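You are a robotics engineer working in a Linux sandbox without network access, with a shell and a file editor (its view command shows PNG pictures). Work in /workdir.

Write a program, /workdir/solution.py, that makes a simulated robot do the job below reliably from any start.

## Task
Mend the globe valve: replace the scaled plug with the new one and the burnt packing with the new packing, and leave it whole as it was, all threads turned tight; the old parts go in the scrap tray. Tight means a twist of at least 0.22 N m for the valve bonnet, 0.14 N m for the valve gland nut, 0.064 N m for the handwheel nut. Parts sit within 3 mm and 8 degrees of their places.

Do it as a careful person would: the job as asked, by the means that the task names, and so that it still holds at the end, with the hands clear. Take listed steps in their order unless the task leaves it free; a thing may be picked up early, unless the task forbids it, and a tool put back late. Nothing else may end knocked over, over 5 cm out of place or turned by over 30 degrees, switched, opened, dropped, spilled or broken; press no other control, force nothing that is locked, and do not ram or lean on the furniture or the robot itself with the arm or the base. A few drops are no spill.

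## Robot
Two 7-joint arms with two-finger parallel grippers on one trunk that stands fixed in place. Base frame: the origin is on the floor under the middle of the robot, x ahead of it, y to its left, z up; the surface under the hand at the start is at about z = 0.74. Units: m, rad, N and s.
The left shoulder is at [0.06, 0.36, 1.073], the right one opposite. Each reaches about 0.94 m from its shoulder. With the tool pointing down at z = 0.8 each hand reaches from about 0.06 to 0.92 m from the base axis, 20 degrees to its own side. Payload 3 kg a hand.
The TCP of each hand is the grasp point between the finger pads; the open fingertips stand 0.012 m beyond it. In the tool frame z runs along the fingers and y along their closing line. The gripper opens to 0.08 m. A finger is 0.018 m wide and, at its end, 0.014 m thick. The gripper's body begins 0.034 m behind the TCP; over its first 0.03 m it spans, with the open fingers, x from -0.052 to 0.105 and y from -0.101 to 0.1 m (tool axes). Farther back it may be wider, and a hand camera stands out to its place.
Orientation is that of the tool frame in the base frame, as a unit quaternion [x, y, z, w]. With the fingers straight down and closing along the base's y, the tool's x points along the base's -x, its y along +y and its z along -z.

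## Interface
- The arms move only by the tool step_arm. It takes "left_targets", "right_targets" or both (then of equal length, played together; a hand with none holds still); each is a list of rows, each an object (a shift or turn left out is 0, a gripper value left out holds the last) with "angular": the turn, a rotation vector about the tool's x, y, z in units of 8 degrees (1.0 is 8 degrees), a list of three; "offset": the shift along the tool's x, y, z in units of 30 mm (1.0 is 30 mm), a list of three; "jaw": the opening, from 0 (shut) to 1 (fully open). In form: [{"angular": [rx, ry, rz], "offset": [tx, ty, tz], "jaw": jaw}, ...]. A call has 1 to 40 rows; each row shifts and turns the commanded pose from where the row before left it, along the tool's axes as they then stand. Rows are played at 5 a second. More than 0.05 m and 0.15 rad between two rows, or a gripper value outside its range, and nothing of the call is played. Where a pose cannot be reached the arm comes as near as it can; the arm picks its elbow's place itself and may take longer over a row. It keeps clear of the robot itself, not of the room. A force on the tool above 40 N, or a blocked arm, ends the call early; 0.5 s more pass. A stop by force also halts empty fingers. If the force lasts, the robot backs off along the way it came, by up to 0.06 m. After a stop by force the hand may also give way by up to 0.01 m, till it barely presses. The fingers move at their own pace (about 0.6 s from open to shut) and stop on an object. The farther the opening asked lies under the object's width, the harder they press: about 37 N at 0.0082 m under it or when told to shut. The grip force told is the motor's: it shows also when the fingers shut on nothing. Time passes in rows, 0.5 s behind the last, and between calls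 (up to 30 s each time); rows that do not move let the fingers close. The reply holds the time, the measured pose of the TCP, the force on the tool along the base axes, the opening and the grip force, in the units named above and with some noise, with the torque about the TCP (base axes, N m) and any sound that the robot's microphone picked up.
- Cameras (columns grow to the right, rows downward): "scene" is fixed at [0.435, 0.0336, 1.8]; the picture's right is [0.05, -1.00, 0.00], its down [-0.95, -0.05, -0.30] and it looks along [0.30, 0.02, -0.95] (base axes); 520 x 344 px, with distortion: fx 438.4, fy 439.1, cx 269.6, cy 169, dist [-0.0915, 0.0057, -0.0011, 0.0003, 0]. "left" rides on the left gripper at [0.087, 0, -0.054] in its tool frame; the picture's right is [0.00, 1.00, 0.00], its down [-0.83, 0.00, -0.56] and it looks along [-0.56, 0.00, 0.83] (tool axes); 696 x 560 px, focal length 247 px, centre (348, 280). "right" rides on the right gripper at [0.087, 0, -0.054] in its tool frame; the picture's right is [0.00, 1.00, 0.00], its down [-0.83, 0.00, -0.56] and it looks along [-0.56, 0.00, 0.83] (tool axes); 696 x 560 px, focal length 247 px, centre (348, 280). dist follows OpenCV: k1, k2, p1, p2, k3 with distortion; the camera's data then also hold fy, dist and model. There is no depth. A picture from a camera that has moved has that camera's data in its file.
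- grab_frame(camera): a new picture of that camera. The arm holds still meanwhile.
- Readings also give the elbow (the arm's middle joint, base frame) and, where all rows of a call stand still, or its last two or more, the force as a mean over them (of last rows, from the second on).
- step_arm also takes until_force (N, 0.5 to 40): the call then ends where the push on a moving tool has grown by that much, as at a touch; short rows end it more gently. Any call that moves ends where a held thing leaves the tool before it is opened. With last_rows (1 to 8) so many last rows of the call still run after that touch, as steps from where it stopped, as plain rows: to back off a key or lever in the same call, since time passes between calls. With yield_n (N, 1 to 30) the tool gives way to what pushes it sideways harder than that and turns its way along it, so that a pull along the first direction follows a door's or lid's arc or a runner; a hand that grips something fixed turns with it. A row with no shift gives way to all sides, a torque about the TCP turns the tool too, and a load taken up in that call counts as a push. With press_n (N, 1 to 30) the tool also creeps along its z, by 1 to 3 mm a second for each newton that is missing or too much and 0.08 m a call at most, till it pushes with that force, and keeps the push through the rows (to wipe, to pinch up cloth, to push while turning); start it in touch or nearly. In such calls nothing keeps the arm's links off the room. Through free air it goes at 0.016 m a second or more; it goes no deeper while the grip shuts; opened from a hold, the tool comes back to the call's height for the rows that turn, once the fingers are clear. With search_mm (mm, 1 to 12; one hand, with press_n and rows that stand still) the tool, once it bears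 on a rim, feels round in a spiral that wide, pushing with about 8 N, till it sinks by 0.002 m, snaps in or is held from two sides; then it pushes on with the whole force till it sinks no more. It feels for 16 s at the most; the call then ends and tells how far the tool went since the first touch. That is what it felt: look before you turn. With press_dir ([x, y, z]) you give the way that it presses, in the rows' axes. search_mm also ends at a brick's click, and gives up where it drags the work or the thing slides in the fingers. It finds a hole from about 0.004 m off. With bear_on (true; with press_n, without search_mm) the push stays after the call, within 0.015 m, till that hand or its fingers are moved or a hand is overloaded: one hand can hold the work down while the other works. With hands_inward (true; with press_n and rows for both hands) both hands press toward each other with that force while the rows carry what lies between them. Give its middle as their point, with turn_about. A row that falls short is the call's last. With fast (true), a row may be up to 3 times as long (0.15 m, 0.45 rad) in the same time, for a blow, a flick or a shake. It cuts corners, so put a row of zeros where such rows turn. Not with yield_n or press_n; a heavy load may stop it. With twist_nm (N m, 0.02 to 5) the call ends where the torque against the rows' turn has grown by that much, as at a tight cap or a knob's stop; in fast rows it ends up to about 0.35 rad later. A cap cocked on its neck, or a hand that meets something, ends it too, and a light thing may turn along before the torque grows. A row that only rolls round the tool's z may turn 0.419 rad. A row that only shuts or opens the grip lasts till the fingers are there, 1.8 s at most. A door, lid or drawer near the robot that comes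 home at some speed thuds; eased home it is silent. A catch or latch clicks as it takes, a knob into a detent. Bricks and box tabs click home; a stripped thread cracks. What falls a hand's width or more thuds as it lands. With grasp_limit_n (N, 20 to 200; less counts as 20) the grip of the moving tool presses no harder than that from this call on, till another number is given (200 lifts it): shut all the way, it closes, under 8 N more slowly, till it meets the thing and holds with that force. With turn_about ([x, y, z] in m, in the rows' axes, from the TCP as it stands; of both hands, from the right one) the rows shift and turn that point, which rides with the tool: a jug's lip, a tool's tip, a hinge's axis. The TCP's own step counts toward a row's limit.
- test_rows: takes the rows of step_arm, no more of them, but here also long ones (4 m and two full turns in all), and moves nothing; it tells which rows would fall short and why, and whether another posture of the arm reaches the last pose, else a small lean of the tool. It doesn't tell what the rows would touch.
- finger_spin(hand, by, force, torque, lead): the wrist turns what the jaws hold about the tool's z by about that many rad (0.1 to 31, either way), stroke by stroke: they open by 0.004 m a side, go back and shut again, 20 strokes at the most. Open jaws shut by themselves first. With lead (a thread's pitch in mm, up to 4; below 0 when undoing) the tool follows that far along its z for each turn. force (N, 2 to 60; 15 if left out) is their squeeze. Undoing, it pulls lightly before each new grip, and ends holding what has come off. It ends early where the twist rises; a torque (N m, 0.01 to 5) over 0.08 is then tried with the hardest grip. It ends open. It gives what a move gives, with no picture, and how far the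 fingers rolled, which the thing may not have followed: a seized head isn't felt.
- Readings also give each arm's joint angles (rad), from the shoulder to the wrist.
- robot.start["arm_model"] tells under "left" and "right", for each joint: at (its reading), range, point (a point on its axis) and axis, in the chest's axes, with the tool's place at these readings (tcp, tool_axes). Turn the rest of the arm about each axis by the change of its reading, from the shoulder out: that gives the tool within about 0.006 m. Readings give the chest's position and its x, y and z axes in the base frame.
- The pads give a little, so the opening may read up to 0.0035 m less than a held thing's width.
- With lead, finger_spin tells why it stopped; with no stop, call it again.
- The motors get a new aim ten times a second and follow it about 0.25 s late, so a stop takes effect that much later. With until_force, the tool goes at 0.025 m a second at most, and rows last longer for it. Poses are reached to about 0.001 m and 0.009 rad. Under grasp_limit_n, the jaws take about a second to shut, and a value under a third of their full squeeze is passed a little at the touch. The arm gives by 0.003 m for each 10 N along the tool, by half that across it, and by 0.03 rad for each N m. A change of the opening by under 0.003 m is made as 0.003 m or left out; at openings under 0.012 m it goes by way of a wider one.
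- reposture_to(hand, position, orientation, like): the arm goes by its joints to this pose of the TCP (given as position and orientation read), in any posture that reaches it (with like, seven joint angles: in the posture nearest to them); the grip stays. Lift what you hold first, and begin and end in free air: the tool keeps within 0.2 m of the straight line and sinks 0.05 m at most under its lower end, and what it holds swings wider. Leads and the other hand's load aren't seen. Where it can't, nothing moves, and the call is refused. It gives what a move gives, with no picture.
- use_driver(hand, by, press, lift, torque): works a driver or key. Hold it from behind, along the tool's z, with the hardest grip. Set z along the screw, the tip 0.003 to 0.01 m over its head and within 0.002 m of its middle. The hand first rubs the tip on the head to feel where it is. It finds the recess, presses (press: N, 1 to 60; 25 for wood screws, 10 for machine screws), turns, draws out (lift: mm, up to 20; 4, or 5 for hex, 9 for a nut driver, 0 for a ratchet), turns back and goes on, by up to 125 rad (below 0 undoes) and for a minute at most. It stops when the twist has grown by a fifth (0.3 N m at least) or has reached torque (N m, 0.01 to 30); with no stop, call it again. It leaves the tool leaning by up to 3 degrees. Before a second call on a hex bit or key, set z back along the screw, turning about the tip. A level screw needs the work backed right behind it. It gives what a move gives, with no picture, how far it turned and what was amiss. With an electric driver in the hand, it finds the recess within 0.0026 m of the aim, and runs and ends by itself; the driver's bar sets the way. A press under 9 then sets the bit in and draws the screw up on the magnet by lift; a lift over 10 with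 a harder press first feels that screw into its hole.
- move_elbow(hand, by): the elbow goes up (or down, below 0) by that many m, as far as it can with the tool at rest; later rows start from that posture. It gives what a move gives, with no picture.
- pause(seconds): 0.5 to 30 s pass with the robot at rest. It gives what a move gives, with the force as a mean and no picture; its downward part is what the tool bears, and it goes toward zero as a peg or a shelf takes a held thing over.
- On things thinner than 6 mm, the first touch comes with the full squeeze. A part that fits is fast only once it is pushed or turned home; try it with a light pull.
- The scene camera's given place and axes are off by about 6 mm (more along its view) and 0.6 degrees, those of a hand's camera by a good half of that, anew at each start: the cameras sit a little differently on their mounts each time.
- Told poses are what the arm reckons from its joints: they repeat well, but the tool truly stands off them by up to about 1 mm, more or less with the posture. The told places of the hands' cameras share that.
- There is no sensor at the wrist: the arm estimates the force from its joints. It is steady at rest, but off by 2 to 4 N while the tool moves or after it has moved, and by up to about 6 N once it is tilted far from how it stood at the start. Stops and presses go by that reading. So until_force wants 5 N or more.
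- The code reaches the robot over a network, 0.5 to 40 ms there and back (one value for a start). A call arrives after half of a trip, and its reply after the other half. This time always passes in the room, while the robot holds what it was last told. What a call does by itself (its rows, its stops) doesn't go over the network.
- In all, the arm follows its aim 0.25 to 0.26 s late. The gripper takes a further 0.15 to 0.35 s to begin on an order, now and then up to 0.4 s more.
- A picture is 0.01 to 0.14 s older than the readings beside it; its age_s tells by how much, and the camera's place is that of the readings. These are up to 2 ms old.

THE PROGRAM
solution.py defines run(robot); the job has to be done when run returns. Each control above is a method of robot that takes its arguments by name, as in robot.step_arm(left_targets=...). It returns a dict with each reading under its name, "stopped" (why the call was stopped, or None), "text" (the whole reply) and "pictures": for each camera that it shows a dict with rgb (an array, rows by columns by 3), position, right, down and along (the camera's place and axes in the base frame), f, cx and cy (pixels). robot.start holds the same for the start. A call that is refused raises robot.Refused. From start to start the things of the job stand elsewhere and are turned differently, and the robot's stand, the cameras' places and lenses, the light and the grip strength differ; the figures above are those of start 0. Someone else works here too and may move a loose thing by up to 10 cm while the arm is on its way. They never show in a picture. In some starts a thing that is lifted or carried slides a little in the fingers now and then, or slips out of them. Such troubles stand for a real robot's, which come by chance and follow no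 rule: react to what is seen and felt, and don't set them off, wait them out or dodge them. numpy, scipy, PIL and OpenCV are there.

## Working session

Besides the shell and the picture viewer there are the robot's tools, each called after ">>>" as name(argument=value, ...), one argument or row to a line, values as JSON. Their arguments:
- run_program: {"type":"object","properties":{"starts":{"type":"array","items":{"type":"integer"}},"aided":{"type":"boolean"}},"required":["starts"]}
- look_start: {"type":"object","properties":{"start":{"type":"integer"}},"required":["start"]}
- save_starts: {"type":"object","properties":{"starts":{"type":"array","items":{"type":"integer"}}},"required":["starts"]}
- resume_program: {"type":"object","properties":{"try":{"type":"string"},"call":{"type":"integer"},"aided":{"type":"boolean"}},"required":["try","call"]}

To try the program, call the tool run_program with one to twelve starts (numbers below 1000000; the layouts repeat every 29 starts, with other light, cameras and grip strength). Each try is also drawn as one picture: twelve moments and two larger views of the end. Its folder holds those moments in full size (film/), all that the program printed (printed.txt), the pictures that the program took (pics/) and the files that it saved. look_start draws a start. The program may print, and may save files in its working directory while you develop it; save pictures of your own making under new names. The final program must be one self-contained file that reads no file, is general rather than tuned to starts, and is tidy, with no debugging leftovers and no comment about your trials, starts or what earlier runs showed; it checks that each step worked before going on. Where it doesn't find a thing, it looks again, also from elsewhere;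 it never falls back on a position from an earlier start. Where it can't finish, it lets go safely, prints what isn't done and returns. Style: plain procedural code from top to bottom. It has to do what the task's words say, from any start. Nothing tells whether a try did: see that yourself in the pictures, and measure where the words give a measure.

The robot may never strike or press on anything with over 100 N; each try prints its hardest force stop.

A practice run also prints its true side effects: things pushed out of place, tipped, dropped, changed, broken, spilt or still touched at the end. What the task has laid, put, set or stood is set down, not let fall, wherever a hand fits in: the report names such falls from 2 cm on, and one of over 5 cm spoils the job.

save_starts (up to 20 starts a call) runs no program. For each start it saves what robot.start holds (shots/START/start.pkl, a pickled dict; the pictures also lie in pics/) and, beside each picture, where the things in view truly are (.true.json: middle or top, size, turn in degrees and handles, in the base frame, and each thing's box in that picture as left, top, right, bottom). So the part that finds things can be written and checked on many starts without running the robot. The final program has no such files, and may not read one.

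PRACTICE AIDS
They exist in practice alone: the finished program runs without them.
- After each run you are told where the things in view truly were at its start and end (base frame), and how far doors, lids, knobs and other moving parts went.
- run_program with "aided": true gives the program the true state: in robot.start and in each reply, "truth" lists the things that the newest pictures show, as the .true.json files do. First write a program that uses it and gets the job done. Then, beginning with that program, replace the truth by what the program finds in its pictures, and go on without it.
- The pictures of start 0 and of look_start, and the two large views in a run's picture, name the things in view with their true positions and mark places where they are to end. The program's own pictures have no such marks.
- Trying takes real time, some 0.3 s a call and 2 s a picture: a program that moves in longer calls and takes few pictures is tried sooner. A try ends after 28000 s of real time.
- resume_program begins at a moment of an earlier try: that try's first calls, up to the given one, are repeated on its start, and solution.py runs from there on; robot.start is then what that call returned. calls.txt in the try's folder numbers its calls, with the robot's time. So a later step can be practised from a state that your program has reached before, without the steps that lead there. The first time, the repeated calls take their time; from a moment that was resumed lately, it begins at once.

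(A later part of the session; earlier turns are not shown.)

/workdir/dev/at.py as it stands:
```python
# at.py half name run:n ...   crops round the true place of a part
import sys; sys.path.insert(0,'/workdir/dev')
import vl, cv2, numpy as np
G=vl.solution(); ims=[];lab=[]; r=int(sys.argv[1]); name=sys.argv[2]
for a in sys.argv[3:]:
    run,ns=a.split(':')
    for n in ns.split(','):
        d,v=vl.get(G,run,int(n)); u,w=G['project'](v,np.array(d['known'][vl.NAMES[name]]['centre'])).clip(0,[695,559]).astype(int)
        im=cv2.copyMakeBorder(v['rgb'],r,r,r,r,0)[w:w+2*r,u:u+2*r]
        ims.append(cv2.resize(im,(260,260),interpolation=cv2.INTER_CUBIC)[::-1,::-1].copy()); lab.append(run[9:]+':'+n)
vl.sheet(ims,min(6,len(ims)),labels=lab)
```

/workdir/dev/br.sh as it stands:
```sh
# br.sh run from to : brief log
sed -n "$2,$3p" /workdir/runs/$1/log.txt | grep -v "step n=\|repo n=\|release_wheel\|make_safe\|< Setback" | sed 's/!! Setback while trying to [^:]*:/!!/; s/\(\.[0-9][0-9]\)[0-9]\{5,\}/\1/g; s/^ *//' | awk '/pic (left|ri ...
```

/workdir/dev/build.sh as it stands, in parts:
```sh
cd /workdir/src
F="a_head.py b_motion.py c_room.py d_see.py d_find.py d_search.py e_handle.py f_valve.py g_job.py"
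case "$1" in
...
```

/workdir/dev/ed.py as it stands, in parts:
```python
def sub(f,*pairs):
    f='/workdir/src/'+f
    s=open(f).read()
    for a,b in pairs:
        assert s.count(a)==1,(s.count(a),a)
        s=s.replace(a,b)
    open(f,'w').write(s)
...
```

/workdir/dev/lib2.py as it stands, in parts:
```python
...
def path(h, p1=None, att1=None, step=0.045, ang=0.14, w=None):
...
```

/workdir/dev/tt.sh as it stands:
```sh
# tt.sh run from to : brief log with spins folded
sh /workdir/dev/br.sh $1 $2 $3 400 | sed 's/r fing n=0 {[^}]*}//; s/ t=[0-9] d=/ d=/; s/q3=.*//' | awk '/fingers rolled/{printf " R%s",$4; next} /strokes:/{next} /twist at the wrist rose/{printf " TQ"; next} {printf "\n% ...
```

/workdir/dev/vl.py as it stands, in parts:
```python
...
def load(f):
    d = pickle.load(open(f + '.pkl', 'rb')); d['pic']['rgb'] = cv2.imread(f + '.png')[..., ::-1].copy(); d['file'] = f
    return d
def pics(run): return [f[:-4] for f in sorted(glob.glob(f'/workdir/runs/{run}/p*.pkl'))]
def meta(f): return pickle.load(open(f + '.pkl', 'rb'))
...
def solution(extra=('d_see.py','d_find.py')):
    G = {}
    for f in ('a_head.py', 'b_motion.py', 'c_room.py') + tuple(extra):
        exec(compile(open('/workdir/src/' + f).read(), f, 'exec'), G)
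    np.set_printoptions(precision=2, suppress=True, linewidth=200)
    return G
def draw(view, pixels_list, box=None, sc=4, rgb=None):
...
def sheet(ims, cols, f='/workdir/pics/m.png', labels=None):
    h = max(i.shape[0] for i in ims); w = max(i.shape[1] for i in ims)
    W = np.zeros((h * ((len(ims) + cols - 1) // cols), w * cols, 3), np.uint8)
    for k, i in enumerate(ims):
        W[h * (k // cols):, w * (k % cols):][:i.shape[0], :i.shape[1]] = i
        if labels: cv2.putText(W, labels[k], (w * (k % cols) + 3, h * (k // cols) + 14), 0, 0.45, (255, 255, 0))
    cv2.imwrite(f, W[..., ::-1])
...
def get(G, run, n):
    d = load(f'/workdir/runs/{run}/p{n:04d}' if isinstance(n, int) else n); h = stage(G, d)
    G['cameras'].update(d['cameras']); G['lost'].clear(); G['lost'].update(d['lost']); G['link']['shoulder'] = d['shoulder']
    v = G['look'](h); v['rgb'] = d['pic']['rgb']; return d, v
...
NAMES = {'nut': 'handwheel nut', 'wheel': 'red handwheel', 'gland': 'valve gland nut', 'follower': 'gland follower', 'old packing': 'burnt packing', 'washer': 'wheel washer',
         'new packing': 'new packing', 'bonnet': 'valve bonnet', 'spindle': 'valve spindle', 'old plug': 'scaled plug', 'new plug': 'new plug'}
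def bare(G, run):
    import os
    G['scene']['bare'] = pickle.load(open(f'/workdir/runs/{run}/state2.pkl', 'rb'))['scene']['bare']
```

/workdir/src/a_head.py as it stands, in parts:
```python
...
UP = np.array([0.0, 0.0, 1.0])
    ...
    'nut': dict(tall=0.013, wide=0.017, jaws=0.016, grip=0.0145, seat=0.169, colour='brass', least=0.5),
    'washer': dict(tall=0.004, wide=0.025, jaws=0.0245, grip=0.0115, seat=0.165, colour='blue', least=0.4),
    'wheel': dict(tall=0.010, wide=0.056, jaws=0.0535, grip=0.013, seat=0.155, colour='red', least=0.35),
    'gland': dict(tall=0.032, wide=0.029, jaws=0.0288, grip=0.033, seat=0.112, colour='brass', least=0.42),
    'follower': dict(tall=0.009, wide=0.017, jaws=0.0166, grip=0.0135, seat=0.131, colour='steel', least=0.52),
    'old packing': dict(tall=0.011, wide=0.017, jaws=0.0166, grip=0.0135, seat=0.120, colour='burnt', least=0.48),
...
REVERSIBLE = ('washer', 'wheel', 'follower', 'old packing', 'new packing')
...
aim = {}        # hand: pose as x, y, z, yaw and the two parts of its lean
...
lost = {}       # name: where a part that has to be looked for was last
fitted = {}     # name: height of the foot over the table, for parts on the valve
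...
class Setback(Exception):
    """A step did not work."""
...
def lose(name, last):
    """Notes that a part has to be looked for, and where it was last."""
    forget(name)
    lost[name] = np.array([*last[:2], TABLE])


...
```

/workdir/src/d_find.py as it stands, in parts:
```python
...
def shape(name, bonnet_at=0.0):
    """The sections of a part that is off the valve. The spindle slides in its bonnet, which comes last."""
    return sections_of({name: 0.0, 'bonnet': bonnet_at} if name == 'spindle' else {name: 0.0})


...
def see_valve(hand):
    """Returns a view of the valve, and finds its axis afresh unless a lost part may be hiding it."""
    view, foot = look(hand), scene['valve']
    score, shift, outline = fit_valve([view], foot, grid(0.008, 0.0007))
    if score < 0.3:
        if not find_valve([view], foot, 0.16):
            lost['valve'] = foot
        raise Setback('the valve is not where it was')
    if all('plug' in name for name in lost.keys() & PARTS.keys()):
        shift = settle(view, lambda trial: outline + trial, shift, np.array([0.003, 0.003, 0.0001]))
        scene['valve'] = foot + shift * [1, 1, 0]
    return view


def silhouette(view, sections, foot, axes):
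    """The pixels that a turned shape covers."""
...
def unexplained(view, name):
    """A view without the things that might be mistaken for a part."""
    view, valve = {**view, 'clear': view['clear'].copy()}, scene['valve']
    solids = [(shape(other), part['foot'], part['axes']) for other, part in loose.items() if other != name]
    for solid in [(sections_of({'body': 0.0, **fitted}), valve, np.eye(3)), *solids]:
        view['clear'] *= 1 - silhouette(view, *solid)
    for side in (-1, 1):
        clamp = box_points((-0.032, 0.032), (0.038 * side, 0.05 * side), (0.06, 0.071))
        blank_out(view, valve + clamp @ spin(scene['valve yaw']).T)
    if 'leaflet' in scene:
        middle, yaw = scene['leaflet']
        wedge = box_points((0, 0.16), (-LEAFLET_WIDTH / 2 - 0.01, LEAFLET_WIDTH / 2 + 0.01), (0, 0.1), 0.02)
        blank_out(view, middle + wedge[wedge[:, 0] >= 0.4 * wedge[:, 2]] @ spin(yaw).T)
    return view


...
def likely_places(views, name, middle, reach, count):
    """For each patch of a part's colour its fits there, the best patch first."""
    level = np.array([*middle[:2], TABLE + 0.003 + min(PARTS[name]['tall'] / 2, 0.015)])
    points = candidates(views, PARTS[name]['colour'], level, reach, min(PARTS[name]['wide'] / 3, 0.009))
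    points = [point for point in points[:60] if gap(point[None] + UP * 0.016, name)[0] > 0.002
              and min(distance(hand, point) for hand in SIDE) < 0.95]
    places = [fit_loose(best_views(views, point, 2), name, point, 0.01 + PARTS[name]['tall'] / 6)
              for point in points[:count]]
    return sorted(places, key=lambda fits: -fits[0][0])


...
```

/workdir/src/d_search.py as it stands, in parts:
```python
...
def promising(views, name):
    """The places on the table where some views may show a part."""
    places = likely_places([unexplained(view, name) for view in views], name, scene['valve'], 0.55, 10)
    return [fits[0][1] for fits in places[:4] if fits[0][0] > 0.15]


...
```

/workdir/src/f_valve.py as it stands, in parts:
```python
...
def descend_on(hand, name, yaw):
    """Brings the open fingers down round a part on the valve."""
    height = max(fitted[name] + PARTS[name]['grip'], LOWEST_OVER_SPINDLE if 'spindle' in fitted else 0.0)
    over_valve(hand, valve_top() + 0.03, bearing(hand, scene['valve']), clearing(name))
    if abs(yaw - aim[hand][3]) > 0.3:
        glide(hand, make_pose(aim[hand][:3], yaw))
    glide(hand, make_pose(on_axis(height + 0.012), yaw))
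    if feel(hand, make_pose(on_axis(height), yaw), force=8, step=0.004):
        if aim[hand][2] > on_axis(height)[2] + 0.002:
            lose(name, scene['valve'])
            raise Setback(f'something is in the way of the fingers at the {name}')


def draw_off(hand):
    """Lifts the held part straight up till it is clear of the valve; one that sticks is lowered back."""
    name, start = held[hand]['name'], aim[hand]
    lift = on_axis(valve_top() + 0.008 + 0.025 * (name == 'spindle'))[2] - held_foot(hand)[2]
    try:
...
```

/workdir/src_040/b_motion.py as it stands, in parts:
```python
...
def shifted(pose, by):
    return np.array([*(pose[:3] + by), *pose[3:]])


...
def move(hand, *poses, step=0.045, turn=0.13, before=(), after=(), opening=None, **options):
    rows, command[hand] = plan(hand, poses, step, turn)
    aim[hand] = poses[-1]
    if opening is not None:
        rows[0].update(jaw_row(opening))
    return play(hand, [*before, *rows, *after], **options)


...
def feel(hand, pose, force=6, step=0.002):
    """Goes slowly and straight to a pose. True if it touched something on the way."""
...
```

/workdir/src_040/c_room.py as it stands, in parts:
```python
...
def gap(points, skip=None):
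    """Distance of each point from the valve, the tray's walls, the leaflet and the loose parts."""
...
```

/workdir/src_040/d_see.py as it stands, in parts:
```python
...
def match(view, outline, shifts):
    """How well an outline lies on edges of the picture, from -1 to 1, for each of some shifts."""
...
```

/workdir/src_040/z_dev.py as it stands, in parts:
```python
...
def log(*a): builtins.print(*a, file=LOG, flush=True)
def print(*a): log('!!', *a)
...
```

View /workdir/pics/m.png

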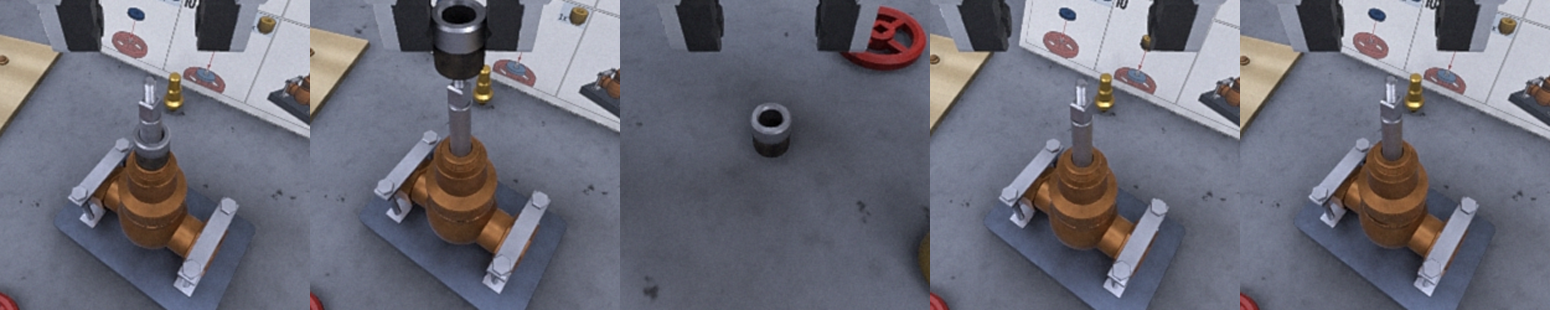

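```bash
cd /workdir; sed -n 695,745p runs/041_start60/log.txt | sed 's/ Mz=[^ ]*//; s/q3=.*//; s/\(\.[0-9][0-9]\)[0-9]\{5,\}/\1/g' | grep -v "make_safe\|release_wheel\|< Setback" | cut -c1-150 | head -34;  grep -B1 "@L spindle" runs/041_start60/log.txt | grep -v "^--" | paste - - | grep -v "tilt=0/0" | sed 's/ *#\([0-9]*\) pic [a-z]*/\1/; s/@L spindle//' | head -8 | cut -c1-100
```

```text
   #655 pic right
   #657 [818] r step n=3  p=[ 0.6066 -0.1707  0.9893] yaw=-0 t=0 d=[ 1.6 -0.5 -0.7] F=[0.4, 0.1, 1.3] w=0.08 
   #659 pic right
@P spindle [(0.57, 0.616, 0.161, 102), (0.33, 0.666, 0.021, 0), (0.32, 0.639, -0.024, 102), (0.12, 0.613, 0.352, 0)]
  > inspect spindle t=819
    #660 [823] r step n=1  p=[ 0.6056 -0.1701  1.0289] yaw=-0 t=0 d=[ 0.6  0.1 -1.1] F=[0.8, -1.5, -0.9] w=0.08 
    #662 [826] r step n=7  p=[ 0.3923 -0.5102  1.101 ] yaw=0 t=0 d=[ 2.3  0.  -2.1] F=[-0.8, 0.4, 0.2] w=0.08 
    #663 [829] l repo n=0  p=[0.3904 0.5101 1.1025] yaw=0 t=0 d=[ 0.4  0.3 -0.6] F=[0.8, -0.5, 2.8] w=0.0797 
    #665 [831] l step n=8  p=[0.597  0.1678 0.9702] yaw=-20 t=0 d=[-0.5 -0.   0.2] F=[-0.3, -1.1, 2.0] w=0.0797 
    #666 [832] l step n=3  p=[0.5991 0.1686 0.8199] yaw=-20 t=0 d=[ 1.6  0.8 -0.1] F=[0.7, -1.0, 1.3] w=0.0797 
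    #668 pic left
@L spindle True [0.62, 0.62] err=[ 15.5 -44.2  -3.1] tilt=105/93 0.74
> fetch spindle t=833
 > pick_up left spindle -1.20 0.0 0 t=833
   #670 [838] l step n=3  p=[0.598  0.1675 0.9696] yaw=-20 t=0 d=[ 0.5 -0.3 -0.4] F=[0.1, -1.6, 1.2] w=0.0797 
   #672 [839] l step n=2  p=[0.598  0.168  1.0503] yaw=-20 t=0 d=[0.5 0.2 0.3] F=[0.9, -1.5, 0.2] w=0.0797 
   #673 [842] l repo n=0  p=[0.5975 0.1676 1.0504] yaw=-20 t=0 d=[ 0.  -0.2  0.4] F=[-0.5, -1.6, 0.8] w=0.0797 
   #675 [844] l step n=3  p=[0.6251 0.1498 0.9695] yaw=-69 t=0 d=[ 0.3 -0.3 -0.5] F=[-0.1, -1.0, -0.3] w=0.0226 
   #676 [845] l step n=3  p=[0.6258 0.1489 0.8039] yaw=-69 t=0 d=[ 1.  -1.2 -0. ] F=[-0.9, -0.2, 1.4] w=0.0226 
   #678 pic left
@L spindle True [0.66, 0.66] err=[ 17.6 -43.3  -3.2] tilt=105/93 0.74
   #679 [850] l step n=1  p=[0.6281 0.1504 0.7788] yaw=-69 t=0 d=[ 1.1 -0.6 -0.1] F=[-0.1, -0.3, 1.3] w=0.0226 
   #680 [856] l step n=29 {'until_force': 6} p=[0.6275 0.1502 0.7522] yaw=-69 t=0 d=[ 0.5 -0.8  2.3] F=[-0.8, -1.1, 2.7] w=0.0226 
        | stopped in row 29 (left hand): touch
   #681 [857] l step n=1  p=[0.6277 0.15   0.753 ] yaw=-69 t=0 d=[ 0.7 -1.  -0.4] F=[-0.5, -1.7, 1.1] w=0.0226 
   #682 [858] l step n=1  p=[0.6277 0.1501 0.753 ] yaw=-69 t=0 d=[ 0.7 -0.9 -0.4] F=[-0.6, -1.7, 1.2] w=0.0 
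   #683 [859] l step n=1  p=[0.6277 0.1501 0.753 ] yaw=-69 t=0 d=[ 0.7 -0.9 -0.4] F=[-0.6, -1.7, 1.1] w=0.022 
!! Setback while trying to fit the spindle and the bonnet: the fingers shut to 0.0 mm, which is not the spindle.
  #684 [860] l step n=4  p=[0.6272 0.1509 0.9696] yaw=-69 t=0 d=[ 0.2 -0.1 -0.4] F=[1.0, -1.5, 0.6] w=0.022 
> search spindle t=860
 > inspect spindle t=860
   #686 [862] l step n=3  p=[0.6096 0.1565 0.9698] yaw=-20 t=0 d=[ 0.7 -0.5 -0.2] F=[0.9, -1.2, 1.1] w=0.0797 
   #687 [863] l step n=2  p=[0.6091 0.1567 0.8506] yaw=-20 t=0 d=[ 0.2 -0.3  0.6] F=[0.0, -0.2, 1.8] w=0.0797 
   #689 pic left
416	 True [0.32, 0.72] err=[-14.1  12.4  -1.2] tilt=105/101 0.74
573	 True [0.64, 0.64] err=[-14.2  14.2  -2. ] tilt=104/101 0.74
668	 True [0.62, 0.62] err=[ 15.5 -44.2  -3.1] tilt=105/93 0.74
678	 True [0.66, 0.66] err=[ 17.6 -43.3  -3.2] tilt=105/93 0.74
689	 True [0.63, 0.63] err=[ 15.6 -44.1  -3. ] tilt=105/93 0.74
696	 True [0.65, 0.66] err=[ 17.5 -43.4  -3.2] tilt=105/93 0.74
707	 True [0.61, 0.61] err=[ 16.  -43.9  -2.9] tilt=105/93 0.74
714	 True [0.65, 0.66] err=[ 17.6 -43.4  -3.1] tilt=105/93 0.74
```

```bash
cd /workdir; sh dev/br.sh 041_start61 845 900 150 | tail -16; sh dev/br.sh 041_start66 590 630 150 | tail -14
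```

```text
@DROP follower
| heard: thud
!! the follower slipped in the fingers.
> search follower t=1062
> felt_on_valve follower t=1062
#764 @V 0.6 [0.7336 0.0811] [-0.4  0.1]
> search_table follower t=1083
#781 #785 #789 #793 #800 #804 @P follower [(0.56, 0.655, 0.191, 90), (0.47, 0.569, 0.192, 90), (0.43, 0.583, 0.03, 90), (0.43, 0.614, -0.012, 90)]
> inspect follower t=1104
#812 @L follower True [0.76, 0.79] err=[144.1  22.   17.5] tilt=90/90 0.758
> fetch follower t=1115
!! there is no way to take hold of the follower.
#568 #572 #579 #583 @P new packing [(0.48, 0.74, -0.095, 90), (0.34, 0.55, 0.134, 90), (0.28, 0.556, 0.188, 90), (0.25, 0.721, 0.247, 90)]
> inspect new packing t=762
#587 @L new packing True [0.48, 0.48] err=[ 0.3 -0.4 -0.4] tilt=90/90 0.74
#596 @L new packing False [0.13, 0.13]
#605 @L new packing False [0.14, 0.17]
#611 @L new packing False [0.18, 0.2]
> fetch new packing t=795
!! there is no way to take hold of the new packing.
> search new packing t=799
```

```bash
cd /workdir; python - <<'EOF'
import sys; sys.path.insert(0,'dev')
import vl, cv2, numpy as np
G=vl.solution(); ims=[];lab=[]
for run,n,c in [('041_start60',668,[0.61,0.19,0.757]),('041_start60',678,[0.61,0.19,0.757]),('041_start61',812,[0.616,0.072,0.749]),('041_start66',587,[0.738,-0.095,0.749])]:
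    d,v=vl.get(G,run,n); u,w=G['project'](v,np.array(c)).astype(int); r=130
    im=cv2.copyMakeBorder(v['rgb'],r,r,r,r,0)[w:w+2*r,u:u+2*r]
    ims.append(cv2.resize(im,(390,390),interpolation=cv2.INTER_CUBIC)[::-1,::-1].copy()); lab.append(run[9:]+':'+str(n))
vl.sheet(ims,4,labels=lab)
EOF
grep "@L follower" runs/041_start61/log.txt | tail -12 | cut -c1-100
```

```text
@L follower True [0.6, 0.85] err=[157.3 -55.8  -0.5] tilt=90/90 0.74
@L follower True [0.35, 0.55] err=[ 165.4 -195.8    8.5] tilt=90/90 0.749
@L follower True [0.48, 0.49] err=[ 38.5 113.1  -4.5] tilt=0/90 0.74
@L follower False [0.49, 0.5]
@L follower True [0.47, 0.48] err=[-99.6  47.2  -4.5] tilt=0/90 0.74
@L follower False [0.23, 0.35]
@L follower False [0.43, 0.49]
@L follower False [0.39, 0.46]
@L follower False [0.36, 0.36]
@L follower True [0.7, 0.71] err=[170.    5.5  -0.5] tilt=90/90 0.74
@L follower True [0.67, 0.69] err=[170.    6.1  -0.5] tilt=90/90 0.74
@L follower True [0.78, 0.79] err=[144.4  21.2  17.5] tilt=90/90 0.758
```

View /workdir/pics/m.png

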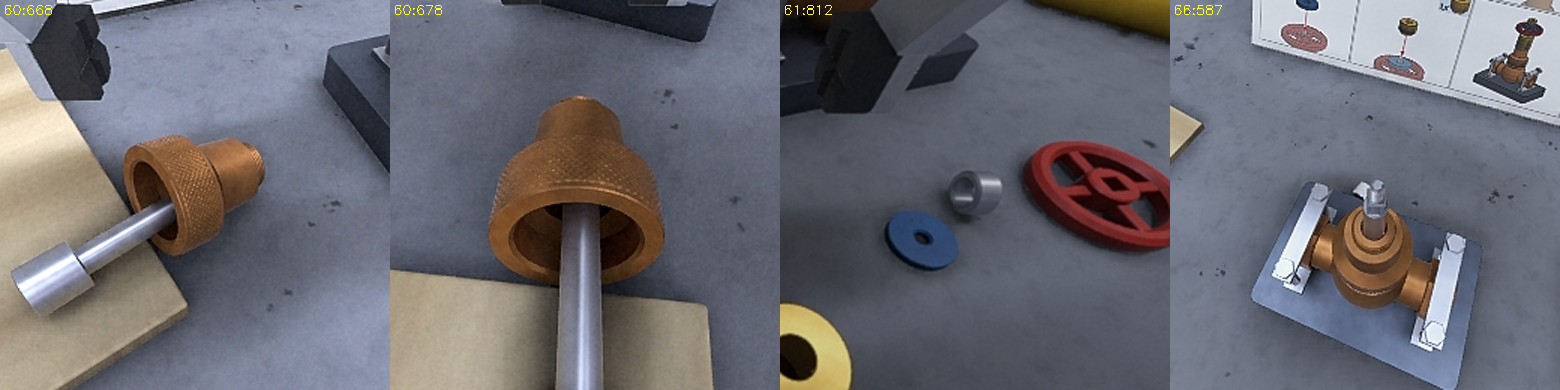

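```bash
cd /workdir; grep -B1 "@L follower" runs/041_start61/log.txt | grep -v "^--" | paste - - | sed 's/ *#\([0-9]*\) pic [a-z]*/\1/; s/@L follower//' | awk '{printf "%s:%s:%s:%s%s | ", $1,$2,$4,$5,$6}' | cut -c1-1500; echo; python - <<'EOF'
import sys,pickle; sys.path.insert(0,'dev')
import vl, cv2, numpy as np
G=vl.solution(); ims=[];lab=[]
d,v=vl.get(G,'041_start61',812); print(d['known']['gland follower']['centre'], d['scene']['valve'], v['eye'])
ims.append(v['rgb'][::-1,::-1].copy())
d,v=vl.get(G,'041_start61',793); ims.append(v['rgb'][::-1,::-1].copy())
vl.sheet(ims,2)
EOF
```

```text
338:True:0.82]:err=[-0.1-0.1 | 750:True:0.82]:err=[-0.1-0.1 | 812:True:0.79]:err=[144.122. | 867:True:0.7]:err=[170.86.2 | 924:True:0.72]:err=[170.76.1 | 982:True:0.77]:err=[171.14.7 | 1045:True:0.5]:err=[34.3 | 1051:True:0.57]:err=[-28.106.9 | 1057:False:0.32]: | 1066:False:0.47]: | 1099:False:0.4]: | 1105:False:0.3]: | 1160:True:0.75]:err=[141.123.4 | 1217:False:0.51]: | 1223:False:0.35]: | 1229:False:0.26]: | 1238:False:0.37]: | 1278:False:0.49]: | 1290:False:0.3]: | 1296:True:0.85]:err=[157.3-55.8 | 1304:True:0.55]:err=[165.4 | 1360:True:0.49]:err=[38.5 | 1366:False:0.5]: | 1372:True:0.48]:err=[-99.647.2 | 1378:False:0.35]: | 1387:False:0.49]: | 1397:False:0.46]: | 1403:False:0.36]: | 1458:True:0.71]:err=[170.5.5 | 1518:True:0.69]:err=[170.6.1 | 1579:True:0.79]:err=[144.421.2 | 

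[0.616, 0.072, 0.749] [0.73 0.08 0.74] [0.56 0.22 0.87]
```

View /workdir/pics/m.png

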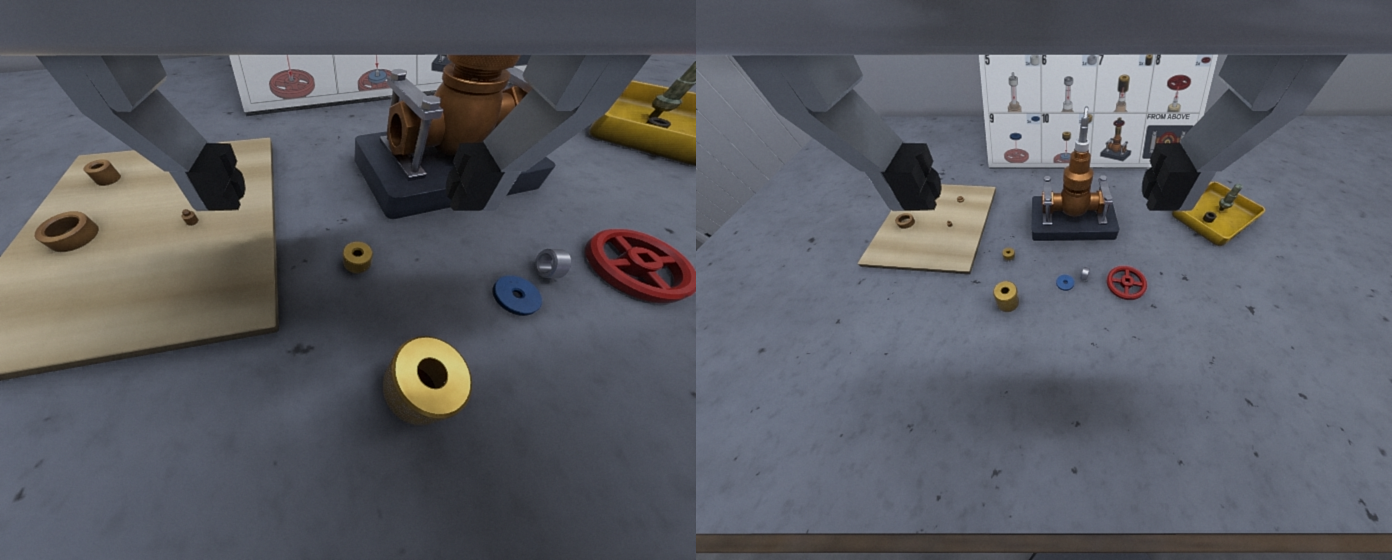

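```bash
cd /workdir; ls dev; cat > dev/t17.py <<'EOF'
# t17.py RUNPREFIX[,..] [names] : replays promising() on the six views of each table search
import sys,pickle,glob,re; sys.path.insert(0,'/workdir/dev')
import vl, numpy as np
G=vl.solution(('d_see.py','d_find.py','d_search.py')); tot=[]
for pre in sys.argv[1].split(','):
  for dr in sorted(glob.glob(f'/workdir/runs/{pre}*')):
    run=dr.split('/')[-1]; L=open(dr+'/log.txt').read().split('\n'); seen=set()
    for i,l in enumerate(L):
        m=re.match(r' *> search_table (.*) t=',l)
        if not m or (len(sys.argv)>2 and m[1] not in sys.argv[2].split(',')): continue
        name=m[1]; ns=[]
        for k in L[i:]:
            if k.startswith(('@P','!!')): break
            ns+=[int(x) for x in re.findall(r'#(\d+) pic',k)]
        if len(ns)!=6: continue
        st=pickle.load(open(dr+'/state2.pkl','rb'))['scene']
        if 'first views' not in st: continue
        vs=[]
        for n,f in zip(ns,st['first views']):
            d,v=vl.get(G,run,n); v['new']=G['novelty'](v['hues'],f); vs.append(v)
        G['scene']['bare']=st['bare']
        # truth: the next sighting of the part in the aid
        t=d['known'][vl.NAMES['bonnet' if name=='spindle' else name]]; c=np.array(t['centre'])
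        for f in vl.pics(run):
            if int(f[-4:])>ns[-1]:
                c2=np.array(vl.meta(f)['known'][vl.NAMES['bonnet' if name=='spindle' else name]]['centre']); break
        if c[2]>0.8: c=c2
        key=(name,*c.round(2))
        if key in seen: continue
        seen.add(key)
        P=G['likely_places']([G['unexplained'](v,name) for v in vs],name,G['scene']['valve'],0.55,10)
        r=[k for k,f in enumerate(P) if G['apart'](f[0][1],c)<(0.035 if name=='spindle' else 0.02)]
        tot.append(r[0] if r else -1)
        if tot[-1]: print(run,ns[0],name,c.round(3),'rank',tot[-1],[(round(float(f[0][0]),2),*f[0][1][:2].round(3).tolist()) for f in P[:3]],flush=True)
print(len(tot),'first',tot.count(0),'top4',sum(0<=k<4 for k in tot),'none',tot.count(-1))
EOF
(OMP_NUM_THREADS=1 python dev/t17.py 040 > /tmp/a40.txt 2>&1 &) ; OMP_NUM_THREADS=1 python dev/t17.py 041; sleep 20; cat /tmp/a40.txt
```

```text
at.py
br.sh
build.sh
cal1.py
cfg.json
col.py
collect.py
cons.py
crop.py
drop.py
ds.pkl
ds.py
ed.py
full.py
hough.py
hshow.py
kin.py
lay.py
lib0.py
lib1.py
lib2.py
lint.py
mont.py
pad1.py
pad2.py
pad3.py
prof.py
rect.py
sum.sh
sum2.sh
t1.py
t10.py
t11.py
t12.py
t13.py
t14.pkl
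t14.py
t15.py
t16.py
t17.pkl
t17.py
t18.py
t19.py
t2.py
t20.py
t3.py
t4.py
t5.py
t6.py
t7.py
t8.py
t9.py
track.py
tt.sh
vl.py
041_start61 781 follower [0.62 0.07 0.75] rank 7 [(0.56, 0.655, 0.191), (0.47, 0.569, 0.192), (0.43, 0.583, 0.03)]
041_start66 505 new packing [ 0.74 -0.1   0.75] rank 1 [(0.53, 0.467, -0.08), (0.45, 0.732, -0.103), (0.27, 0.478, -0.102)]
19 first 17 top4 18 none 0
040_start54 474 new packing [1.04 0.41 0.75] rank -1 [(0.53, 0.411, -0.047), (0.49, 0.409, -0.033), (0.44, 0.502, -0.085)]
13 first 12 top4 12 none 1
```

```bash
cd /workdir; cat > /tmp/e2.py <<'EOF'
import sys; sys.path.insert(0,'/workdir/dev')
from ed import sub, fn
sub('d_find.py',
 ("view['clear'] *= 1 - silhouette(view, *solid)", "view['clear'] *= 1 - cv2.dilate(silhouette(view, *solid), np.ones((7, 7)))"),
 ("(0.038 * side, 0.05 * side), (0.06, 0.071))", "(0.036 * side, 0.052 * side), (0.018, 0.071))"),
 ("gap(point[None] + UP * 0.016, name)[0] > 0.002", "gap(point[None] + UP * 0.02, name)[0] > 0.005"))
sub('a_head.py',
 ("'washer': dict(tall=0.004, wide=0.025, jaws=0.0245, grip=0.0115,", "'washer': dict(tall=0.004, wide=0.025, jaws=0.0245, grip=0.0135,"),
 ("'follower': dict(tall=0.009, wide=0.017, jaws=0.0166, grip=0.0135,", "'follower': dict(tall=0.009, wide=0.017, jaws=0.0166, grip=0.0158,"))
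sub('f_valve.py',
 ("""            raise Setback(f'something is in the way of the fingers at the {name}')


def draw_off""", """            raise Setback(f'something is in the way of the fingers at the {name}')
    if name == 'washer':    # the fingertips feel for the wheel's rim, to stay just clear of its spokes
        touched = feel(hand, shifted(aim[hand], -UP * 0.006), step=0.001)
        move(hand, shifted(aim[hand], UP * (0.001 if touched else 0.006)))


def draw_off"""))
sub('d_find.py',
 ("""            lost['valve'] = foot
        raise Setback('the valve is not""", """            lost['valve'] = foot
            top = max(fitted, key=fitted.get, default=None)
            if top in REVERSIBLE:
                lose(top, foot)
        raise Setback('the valve is not"""))
EOF
python /tmp/e2.py; (OMP_NUM_THREADS=1 python dev/t17.py 040,039 > /tmp/a40.txt 2>&1 &) ; OMP_NUM_THREADS=1 python dev/t17.py 041; sleep 30; cat /tmp/a40.txt
```

```text
041_start61 781 follower [0.62 0.07 0.75] rank 1 [(0.4, 0.773, 0.088), (0.38, 0.617, 0.072), (0.34, 0.65, 0.195)]
19 first 18 top4 19 none 0
040_start54 474 new packing [1.04 0.41 0.75] rank -1 [(0.21, 0.664, -0.224), (0.19, 0.5, -0.081), (0.18, 0.581, -0.007)]
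13 first 12 top4 12 none 1
```

```bash
cd /workdir; (OMP_NUM_THREADS=1 python dev/t14.py all > /tmp/t14.txt 2>&1 &); OMP_NUM_THREADS=1 python - <<'EOF'
import sys,pickle; sys.path.insert(0,'dev')
import vl, cv2, numpy as np
G=vl.solution(); ims=[];lab=[]
for n,near in ((812,(0.655,0.191)),(867,(0.773,0.088)),(924,(0.773,0.088)),(982,(0.773,0.088)),(1160,(0.757,0.095)),(1296,(0.773,0.016)),(1304,(0.781,-0.124))):
    d,v=vl.get(G,'041_start61',n); vl.bare(G,'041_start61'); G['loose'].pop('follower',None); G['opinions'].clear()
    s=G['see_loose'](v,'follower',np.array([*near,0.745])); print(n,round(float(s),2), s and G['loose']['follower']['foot'].round(3))
    c=G['loose']['follower']['foot'] if s else np.array([*near,0.745])
    u,w=G['project'](v,c).clip(0,[695,559]).astype(int); r=50; P=[np.array([[u,w]])]
    if s:
        p=G['loose']['follower']; P=[G['project'](v,G['part_outline'](v,'follower',p['foot'],p['axes'])[::2]@p['axes'].T+p['foot'])]
    ims.append(vl.draw(v,P,[max(u-r,0),max(w-r,0),u+r,w+r],sc=110/r)); lab.append(f'{n} {s:.2f}')
vl.sheet(ims,7,labels=lab)
EOF
```

```text
812 0.0 0.0
867 0.68 [0.68 0.04 0.77]
924 0.62 [0.69 0.02 0.75]
982 0.57 [0.69 0.02 0.75]
1160 0.0 0.0
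1296 0.76 [0.79 0.02 0.75]
1304 0.55 [ 0.78 -0.13  0.76]
```

View /workdir/pics/m.png

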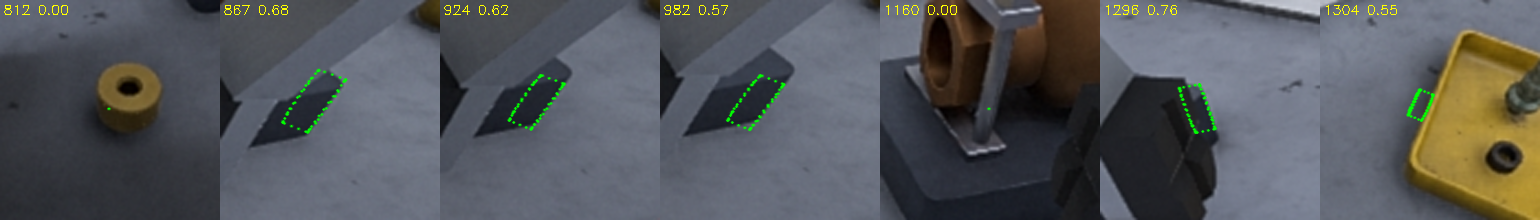

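```bash
cd /workdir; for a in "041_start59 752 800" "041_start65 745 790" "041_start67 835 880" "041_start68 735 790"; do set -- $a; echo == $1; sed -n $2,$3p runs/$1/log.txt | grep "@L\|@G\|pic\b\|until\|!!\|> pick" | sed 's/ Mz=[^ ]*//; s/q3=.*//; s/\(\.[0-9][0-9]\)[0-9]\{5,\}/\1/g; s/^ *//; s/!! Setback while trying to [^:]*:/!!/; s/{.until_force.: .}//' | awk '/pic (left|right)/{printf "%s ", $1; next} {print}' | cut -c1-140; done; cat /tmp/t14.txt | cut -c1-150
```

```text
== 041_start59
#688 > pick_up right gland 1.52 0.24 0 t=916
#694 @L gland True [0.73, 0.74] err=[-0.1  1.  -0.3] tilt=90/90 0.74
#696 [924] r step n=7  p=[ 0.257  -0.0509  0.7587] yaw=88 t=14 d=[-0.4  0.   0.1] F=[0.3, 2.3, 0.7] w=0.0428 
#700 @G gland [-28.   -0.   10.8] -75.8 err=[-0.5  0.1 -0.4] tilt=90/90
#706 [939] r step n=13  p=[ 0.4227 -0.0196  0.7716] yaw=208 t=68 d=[0.1 0.6 7.7] F=[-1.8, 5.2, 0.6] w=0.0295 
#710 @L gland False [0.12, 0.15]
!! the gland is not where it was set down.
#716 @L gland True [0.7, 0.93] err=[ 0.6 -0.2  0. ] tilt=0/0 0.74
> pick_up right gland 0.75 0.0 0 t=949
#726 @L gland True [0.67, 0.93] err=[ 0.5 -0.3  0. ] tilt=0/0 0.74
== 041_start65
> pick_up right gland 3.25 0.38 0 t=855
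#641 @L gland True [0.73, 0.73] err=[-0.9  0.  -0.3] tilt=90/90 0.74
#643 [865] r step n=7  p=[ 0.3086 -0.0325  0.7587] yaw=187 t=22 d=[0.1 0.6 0.3] F=[0.9, 0.3, 0.9] w=0.0429 
#647 @G gland [-27.    0.   15.3] -67.8 err=[-1.1 -0.2 -0.3] tilt=90/90
#653 [880] r step n=13  p=[ 0.4296 -0.0119  0.7709] yaw=208 t=68 d=[-0.3 -0.1  8.2] F=[-0.3, -1.5, -0.6] w=0.0289 
#657 @L gland False [0.13, 0.13]
!! the gland is not where it was set down.
#663 @L gland True [0.68, 0.92] err=[-0.5  0.   0. ] tilt=0/0 0.74
> pick_up right gland 0.75 0.0 0 t=890
#673 @L gland True [0.66, 0.93] err=[-0.5 -0.   0. ] tilt=0/0 0.74
== 041_start67
#761 [948] r step n=13  p=[ 0.513  -0.1592  0.7593] yaw=69 t=0 d=[0.7 0.4 8. ] F=[0.6, -2.7, 1.8] w=0.0319 
#765 @L gland True [0.89, 0.89] err=[-0.5 -0.3 -0.3] tilt=90/90 0.74
> pick_up right gland -0.36 0.38 0 t=950
#772 @L gland True [0.75, 0.75] err=[-0.4 -0.5 -0.3] tilt=90/90 0.74
#774 [960] r step n=7  p=[ 0.4971 -0.1582  0.7585] yaw=-21 t=22 d=[0.  0.  0.1] F=[0.1, -2.3, 2.5] w=0.043 
#778 @G gland [-27.   -0.   15.3] -68.1 err=[ 0.4 -0.7 -0.4] tilt=90/90
#784 [973] r step n=13  p=[ 0.5084 -0.1602  0.7711] yaw=189 t=68 d=[0.3 0.3 8.4] F=[2.0, -1.0, 4.4] w=0.0288 
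#788 @L gland False [0.13, 0.13]
!! the gland is not where it was set down.
#794 @L gland True [0.67, 0.92] err=[-0.4  0.   0. ] tilt=0/0 0.74
> pick_up right gland 0.41 0.0 0 t=983
== 041_start68
#655 @L gland True [0.87, 0.87] err=[-0.3 -1.4 -0.3] tilt=90/90 0.74
> pick_up right gland 3.03 0.24 0 t=842
#665 @L gland True [0.79, 0.79] err=[-0.6 -1.  -0.3] tilt=90/90 0.74
#667 [855] r step n=7  p=[ 0.5288 -0.2352  0.7586] yaw=174 t=14 d=[0.5 1.2 0. ] F=[1.3, -0.7, 0.7] w=0.043 
#671 @G gland [-28.5  -0.   11.2] -76.1 err=[-0.6 -0.   0.1] tilt=90/90
#677 [867] r step n=13  p=[ 0.55   -0.2303  0.7727] yaw=180 t=68 d=[0.5 0.2 8.3] F=[0.8, -1.6, 2.0] w=0.0288 
#681 @L gland False [0.22, 0.22]
!! the gland is not where it was set down.
#687 @L gland True [0.69, 0.93] err=[-1.4 -0.2  0. ] tilt=0/0 0.74
> pick_up right gland 0.25 0.0 0 t=878
#694 @L gland True [0.66, 0.93] err=[-1.2 -0.2  0. ] tilt=0/0 0.74
#696 [889] r step n=7  p=[ 0.5499 -0.231   0.773 ] yaw=15 t=0 d=[ 0.1  0.2 -0. ] F=[0.9, 1.1, 2.5] w=0.0428 
```

```bash
cd /workdir; sh dev/tt.sh 041_start68 1060 1300 150 | grep -v "^@V\|^$" | cut -c1-150 | head -70
```

```text
> search nut t=1236
> inspect nut t=1236
#931 @L nut True [0.84, 0.87] err=[-2.1  0.8  0.5] tilt=0/180 0.74
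> fetch nut t=1240
> pick_up right nut -0.16 0.0 0 t=1240
#938 @L nut True [0.77, 0.86] err=[-2.8 -0.2  0.5] tilt=0/180 0.74
| stopped in row 28 (right hand): touch
> hold_wheel left t=1257
#951 @V 0.57 [ 0.6823 -0.1192] [0.3 0.8]
> lower_onto right 0.1738 0.1755 3.45 t=1270
@DROP nut
| heard: thud
!! the nut slipped in the fingers.
> search nut t=1284
> seen_on_valve nut t=1284
#971 @V 0.75 [ 0.6823 -0.1192] [0.3 0.8]
@H nut None None None
#975 @V 0.77 [ 0.6823 -0.1192] [0.3 0.8]
@H nut None None None
> felt_on_valve nut t=1292
#979 @V 0.74 [ 0.6823 -0.1192] [0.3 0.8]
> search_table nut t=1305
#993 #997 #1001 #1005 #1012 #1016 @P nut [(0.87, 0.556, -0.233, 0), (0.48, 0.652, -0.321, 0), (0.39, 0.747, 0.166, 180), (0.22, 0.67, -0.381, 90)]
> inspect nut t=1329
#1021 @L nut True [0.81, 0.87] err=[-3.6 -1.2  0.5] tilt=0/180 0.74
> fetch nut t=1334
> pick_up right nut 0.24 0.0 0 t=1334
#1028 @L nut True [0.8, 0.86] err=[-3.1 -1.1  0.5] tilt=0/180 0.74
| stopped in row 28 (right hand): touch
> hold_wheel left t=1351
#1042 @V 0.57 [ 0.682  -0.1192] [-0.   0.8]
> lower_onto right 0.1738 0.1755 3.45 t=1367
#1050 @V 0.7 [ 0.6813 -0.1202] [-0.7 -0.2]
@g nut [-0.3 -0.  13.3] err=[-2.5 -1.2 -0.2] tilt=0/180
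@G nut [-0.3 -0.  13.3] 0.0 err=[-2.5 -1.2 -0.2] tilt=0/180
| stopped in row 4 (right hand): touch
> screw_down right nut 6 0.00 t=1376
> tighten right nut 0.13 t=1430
#1071 [1476]  p=[ 0.6936 -0.1317  0.9218] yaw=65 d=[ 12.3 -11.5  -1.3] F=[1.7, -2.1, 0.7] Mz=0.02 w=0.0  R3.665
| stopped: the grip shut on nothing
#1073 [1479]  p=[ 0.6938 -0.1313  0.9242] yaw=146 d=[0.2 0.4 0.7] F=[2.4, -1.7, 0.1] Mz=0.05 w=0.0  R0.0
| stopped: the jaws are shut, and hold nothing
#1075 [1482]  p=[ 0.6939 -0.1312  0.9231] yaw=146 d=[ 0.1  0.1 -0.4] F=[1.9, -0.6, 0.2] Mz=0.02 w=0.0  R0.0
| stopped: the jaws are shut, and hold nothing
#1077 [1484]  p=[ 0.6939 -0.1312  0.9231] yaw=146 d=[ 0.   0.  -0.4] F=[1.9, -0.6, 0.2] Mz=0.04 w=0.0  R0.0
| stopped: the jaws are shut, and hold nothing
#1079 [1487]  p=[ 0.6941 -0.1315  0.9244] yaw=146 d=[ 0.2 -0.3  0.9] F=[1.4, -0.4, 0.8] Mz=0.02 w=0.0  R0.0
| stopped: the jaws are shut, and hold nothing
#1081 [1490]  p=[ 0.6939 -0.1315  0.9231] yaw=146 d=[-0.2  0.  -0.4] F=[0.0, -0.6, 1.6] Mz=0.09 w=0.0  R0.0
| stopped: the jaws are shut, and hold nothing
#1083 [1493]  p=[ 0.6939 -0.1315  0.9231] yaw=146 d=[ 0.   0.  -0.4] F=[0.0, -0.6, 1.6] Mz=0.09 w=0.0  R0.0
| stopped: the jaws are shut, and hold nothing
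#1085 [1495]  p=[ 0.6939 -0.1315  0.9231] yaw=146 d=[ 0.   0.  -0.4] F=[0.0, -0.6, 1.6] Mz=0.09 w=0.0  R0.0
| stopped: the jaws are shut, and hold nothing
#1087 [1498]  p=[ 0.694  -0.1315  0.9243] yaw=146 d=[0.1 0.  0.8] F=[0.0, -0.2, 1.4] Mz=0.06 w=0.0  R0.0
| stopped: the jaws are shut, and hold nothing
#1089 [1501]  p=[ 0.6939 -0.1314  0.9234] yaw=146 d=[-0.1  0.1 -0.1] F=[0.0, -1.2, 0.9] Mz=0.05 w=0.0  R0.0
| stopped: the jaws are shut, and hold nothing
#1091 [1504]  p=[ 0.6939 -0.1314  0.9234] yaw=146 d=[ 0.   0.  -0.1] F=[0.0, -1.2, 0.9] Mz=0.05 w=0.0  R0.0
| stopped: the jaws are shut, and hold nothing
#1093 [1506]  p=[ 0.6939 -0.1314  0.9234] yaw=146 d=[ 0.   0.  -0.1] F=[-0.1, -1.2, 0.9] Mz=0.04 w=0.0  R0.0
| stopped: the jaws are shut, and hold nothing
#1095 [1509]  p=[ 0.6939 -0.1314  0.9234] yaw=146 d=[ 0.   0.  -0.1] F=[-0.1, -1.2, 1.0] Mz=0.05 w=0.0  R0.0
| stopped: the jaws are shut, and hold nothing
#1097 [1512]  p=[ 0.6939 -0.1314  0.9234] yaw=146 d=[ 0.   0.  -0.1] F=[-0.1, -1.2, 1.0] Mz=0.05 w=0.0  R0.0
| stopped: the jaws are shut, and hold nothing
#1099 [1514]  p=[ 0.6939 -0.1314  0.9234] yaw=146 d=[ 0.   0.  -0.1] F=[0.0, -1.3, 1.0] Mz=0.05 w=0.0  R0.0
| stopped: the jaws are shut, and hold nothing
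#1101 [1517]  p=[ 0.694  -0.1316  0.9245] yaw=146 d=[ 0.1 -0.2  1. ] F=[0.5, -0.6, 1.1] Mz=0.07 w=0.0  R0.0
| stopped: the jaws are shut, and hold nothing
```

```bash
cd /workdir; sh dev/br.sh 041_start70 765 1016 130 | grep "@L\|@P\|!!\|pick_up" | head -40; cat /tmp/t14.txt | cut -c1-150
```

```text
#664 @L nut True [0.76, 0.77] err=[ 2.  -1.4  0.8] tilt=90/90 0.74
> pick_up right nut 3.12 -0.83 0.005 t=954
#671 @L nut True [0.62, 0.62] err=[0.3 0.3 0.8] tilt=90/90 0.74
!! the nut has moved.
> pick_up right nut 0.02 0.45 -0.005 t=966
#678 @L nut True [0.76, 0.76] err=[ 2.5 -0.3  0.8] tilt=90/90 0.74
!! the nut has moved.
> pick_up right nut 3.09 -0.15 0 t=976
#685 @L nut False [0.21, 0.23]
!! the nut is not where it was.
#716 #720 #724 #728 #736 #743 @P nut [(0.59, 0.677, -0.119, 180), (0.33, 0.696, -0.268, 90), (0.3, 0.688, -0.266, 90), (0.15, 0.72
#747 @L nut True [0.77, 0.81] err=[ 0.1 -2.4 -1.5] tilt=0/90 0.74
> pick_up right nut 0.10 0.45 -0.005 t=1045
#753 @L nut True [0.78, 0.8] err=[ 2.3 -0.1  0.8] tilt=90/90 0.74
!! the nut has moved.
> pick_up right nut 3.18 -0.38 0 t=1059
#760 @L nut False [0.31, 0.31]
!! the nut is not where it was.
#789 #796 #800 #804 #811 #815 @P nut [(0.62, 0.677, -0.119, 180), (0.41, 0.82, 0.206, 0), (0.33, 0.696, -0.272, 90), (0.23, 0.69, 
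#819 @L nut True [0.73, 0.78] err=[-0.3 -2.2 -1.5] tilt=0/90 0.74
> pick_up right nut 0.11 0.45 -0.005 t=1126
#825 @L nut True [0.77, 0.78] err=[ 2.3 -0.3  0.8] tilt=90/90 0.74
!! the nut has moved.
> pick_up right nut 3.16 -0.15 0 t=1141
#832 @L nut False [0.1, 0.1]
!! the nut is not where it was.
#840 @L nut True [0.75, 0.77] err=[-0.4 -2.4 -1.5] tilt=0/90 0.74
> pick_up right nut 0.11 0.45 -0.005 t=1158
#846 @L nut True [0.77, 0.78] err=[ 1.9 -0.3  0.8] tilt=90/90 0.74
!! the nut has moved.
> pick_up right nut 3.15 -0.83 0.005 t=1173
#853 @L nut True [0.61, 0.61] err=[3.2 0.3 0.8] tilt=90/90 0.74
#870 @L nut True [0.75, 0.81] err=[-2.2 -1.4  0.5] tilt=0/180 0.74
> pick_up right nut 0.45 0.0 0 t=1204
#877 @L nut True [0.76, 0.87] err=[-1.7 -1.5  0.5] tilt=0/180 0.74
```

```bash
cd /workdir; OMP_NUM_THREADS=1 python dev/t13.py nut 041_start68:931,938,1021,1028 041_start70:870,877,664,671,678,747,819,685 | cut -c1-190; cp pics/m.png pics/m1.png; python dev/at.py 28 nut 041_start68:931,938,1021,1028 041_start70:870,877,664,671,678,747,819,685; python -c "
import cv2,numpy as np
a,b=cv2.imread('/workdir/pics/m1.png'),cv2.imread('/workdir/pics/m.png'); w=min(a.shape[1],b.shape[1]); cv2.imwrite('/workdir/pics/m.png',np.vstack([a[:,:w],b[:,:w]]))"; cat /tmp/t14.txt | cut -c1-150
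```

```text
041_start68 931 0.87 [(0.87, 0, 0), (0.84, 179, 359)] true 180 -68.0 [-2.11  0.82  0.5 ]
041_start68 938 0.86 [(0.86, 0, 0), (0.77, 179, 0)] true 180 -68.0 [-2.82 -0.17  0.5 ]
041_start68 1021 0.87 [(0.87, 0, 0), (0.81, 179, 0)] true 180 -20.0 [-3.62 -1.2   0.5 ]
041_start68 1028 0.86 [(0.86, 0, 0), (0.8, 179, 359)] true 180 -20.0 [-3.1  -1.14  0.5 ]
041_start70 870 0.81 [(0.81, 0, 0), (0.75, 179, 0)] true 180 116.0 [-2.22 -1.37  0.5 ]
041_start70 877 0.87 [(0.87, 0, 359), (0.76, 179, 359)] true 180 116.0 [-1.66 -1.49  0.5 ]
041_start70 664 0.76 [(0.76, 90, 184), (0.76, 90, 177), (0.75, 90, 174), (0.72, 90, 191), (0.65, 89, 358)] true 90 -88.0 [ 2.03 -1.4   0.8 ]
041_start70 671 0.62 [(0.62, 90, 1), (0.62, 90, 1), (0.62, 90, 1), (0.62, 90, 1), (0.62, 90, 1)] true 90 -88.0 [0.34 0.26 0.8 ]
041_start70 678 0.76 [(0.76, 90, 182), (0.76, 90, 177), (0.75, 90, 175), (0.7, 90, 189), (0.66, 90, 357)] true 90 -88.0 [ 2.49 -0.33  0.8 ]
041_start70 747 0.81 [(0.81, 0, 359), (0.77, 179, 0)] true 90 -88.0 [ 0.13 -2.45 -1.5 ]
041_start70 819 0.78 [(0.78, 0, 0), (0.68, 179, 0)] true 90 -88.0 [-0.53 -2.28 -1.5 ]
041_start70 685 0.0 [(0.16, 90, 193), (0.16, 89, 203), (0.15, 89, 216), (0.13, 90, 22), (0.13, 89, 31)] true 90 -88.0 0.0
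```

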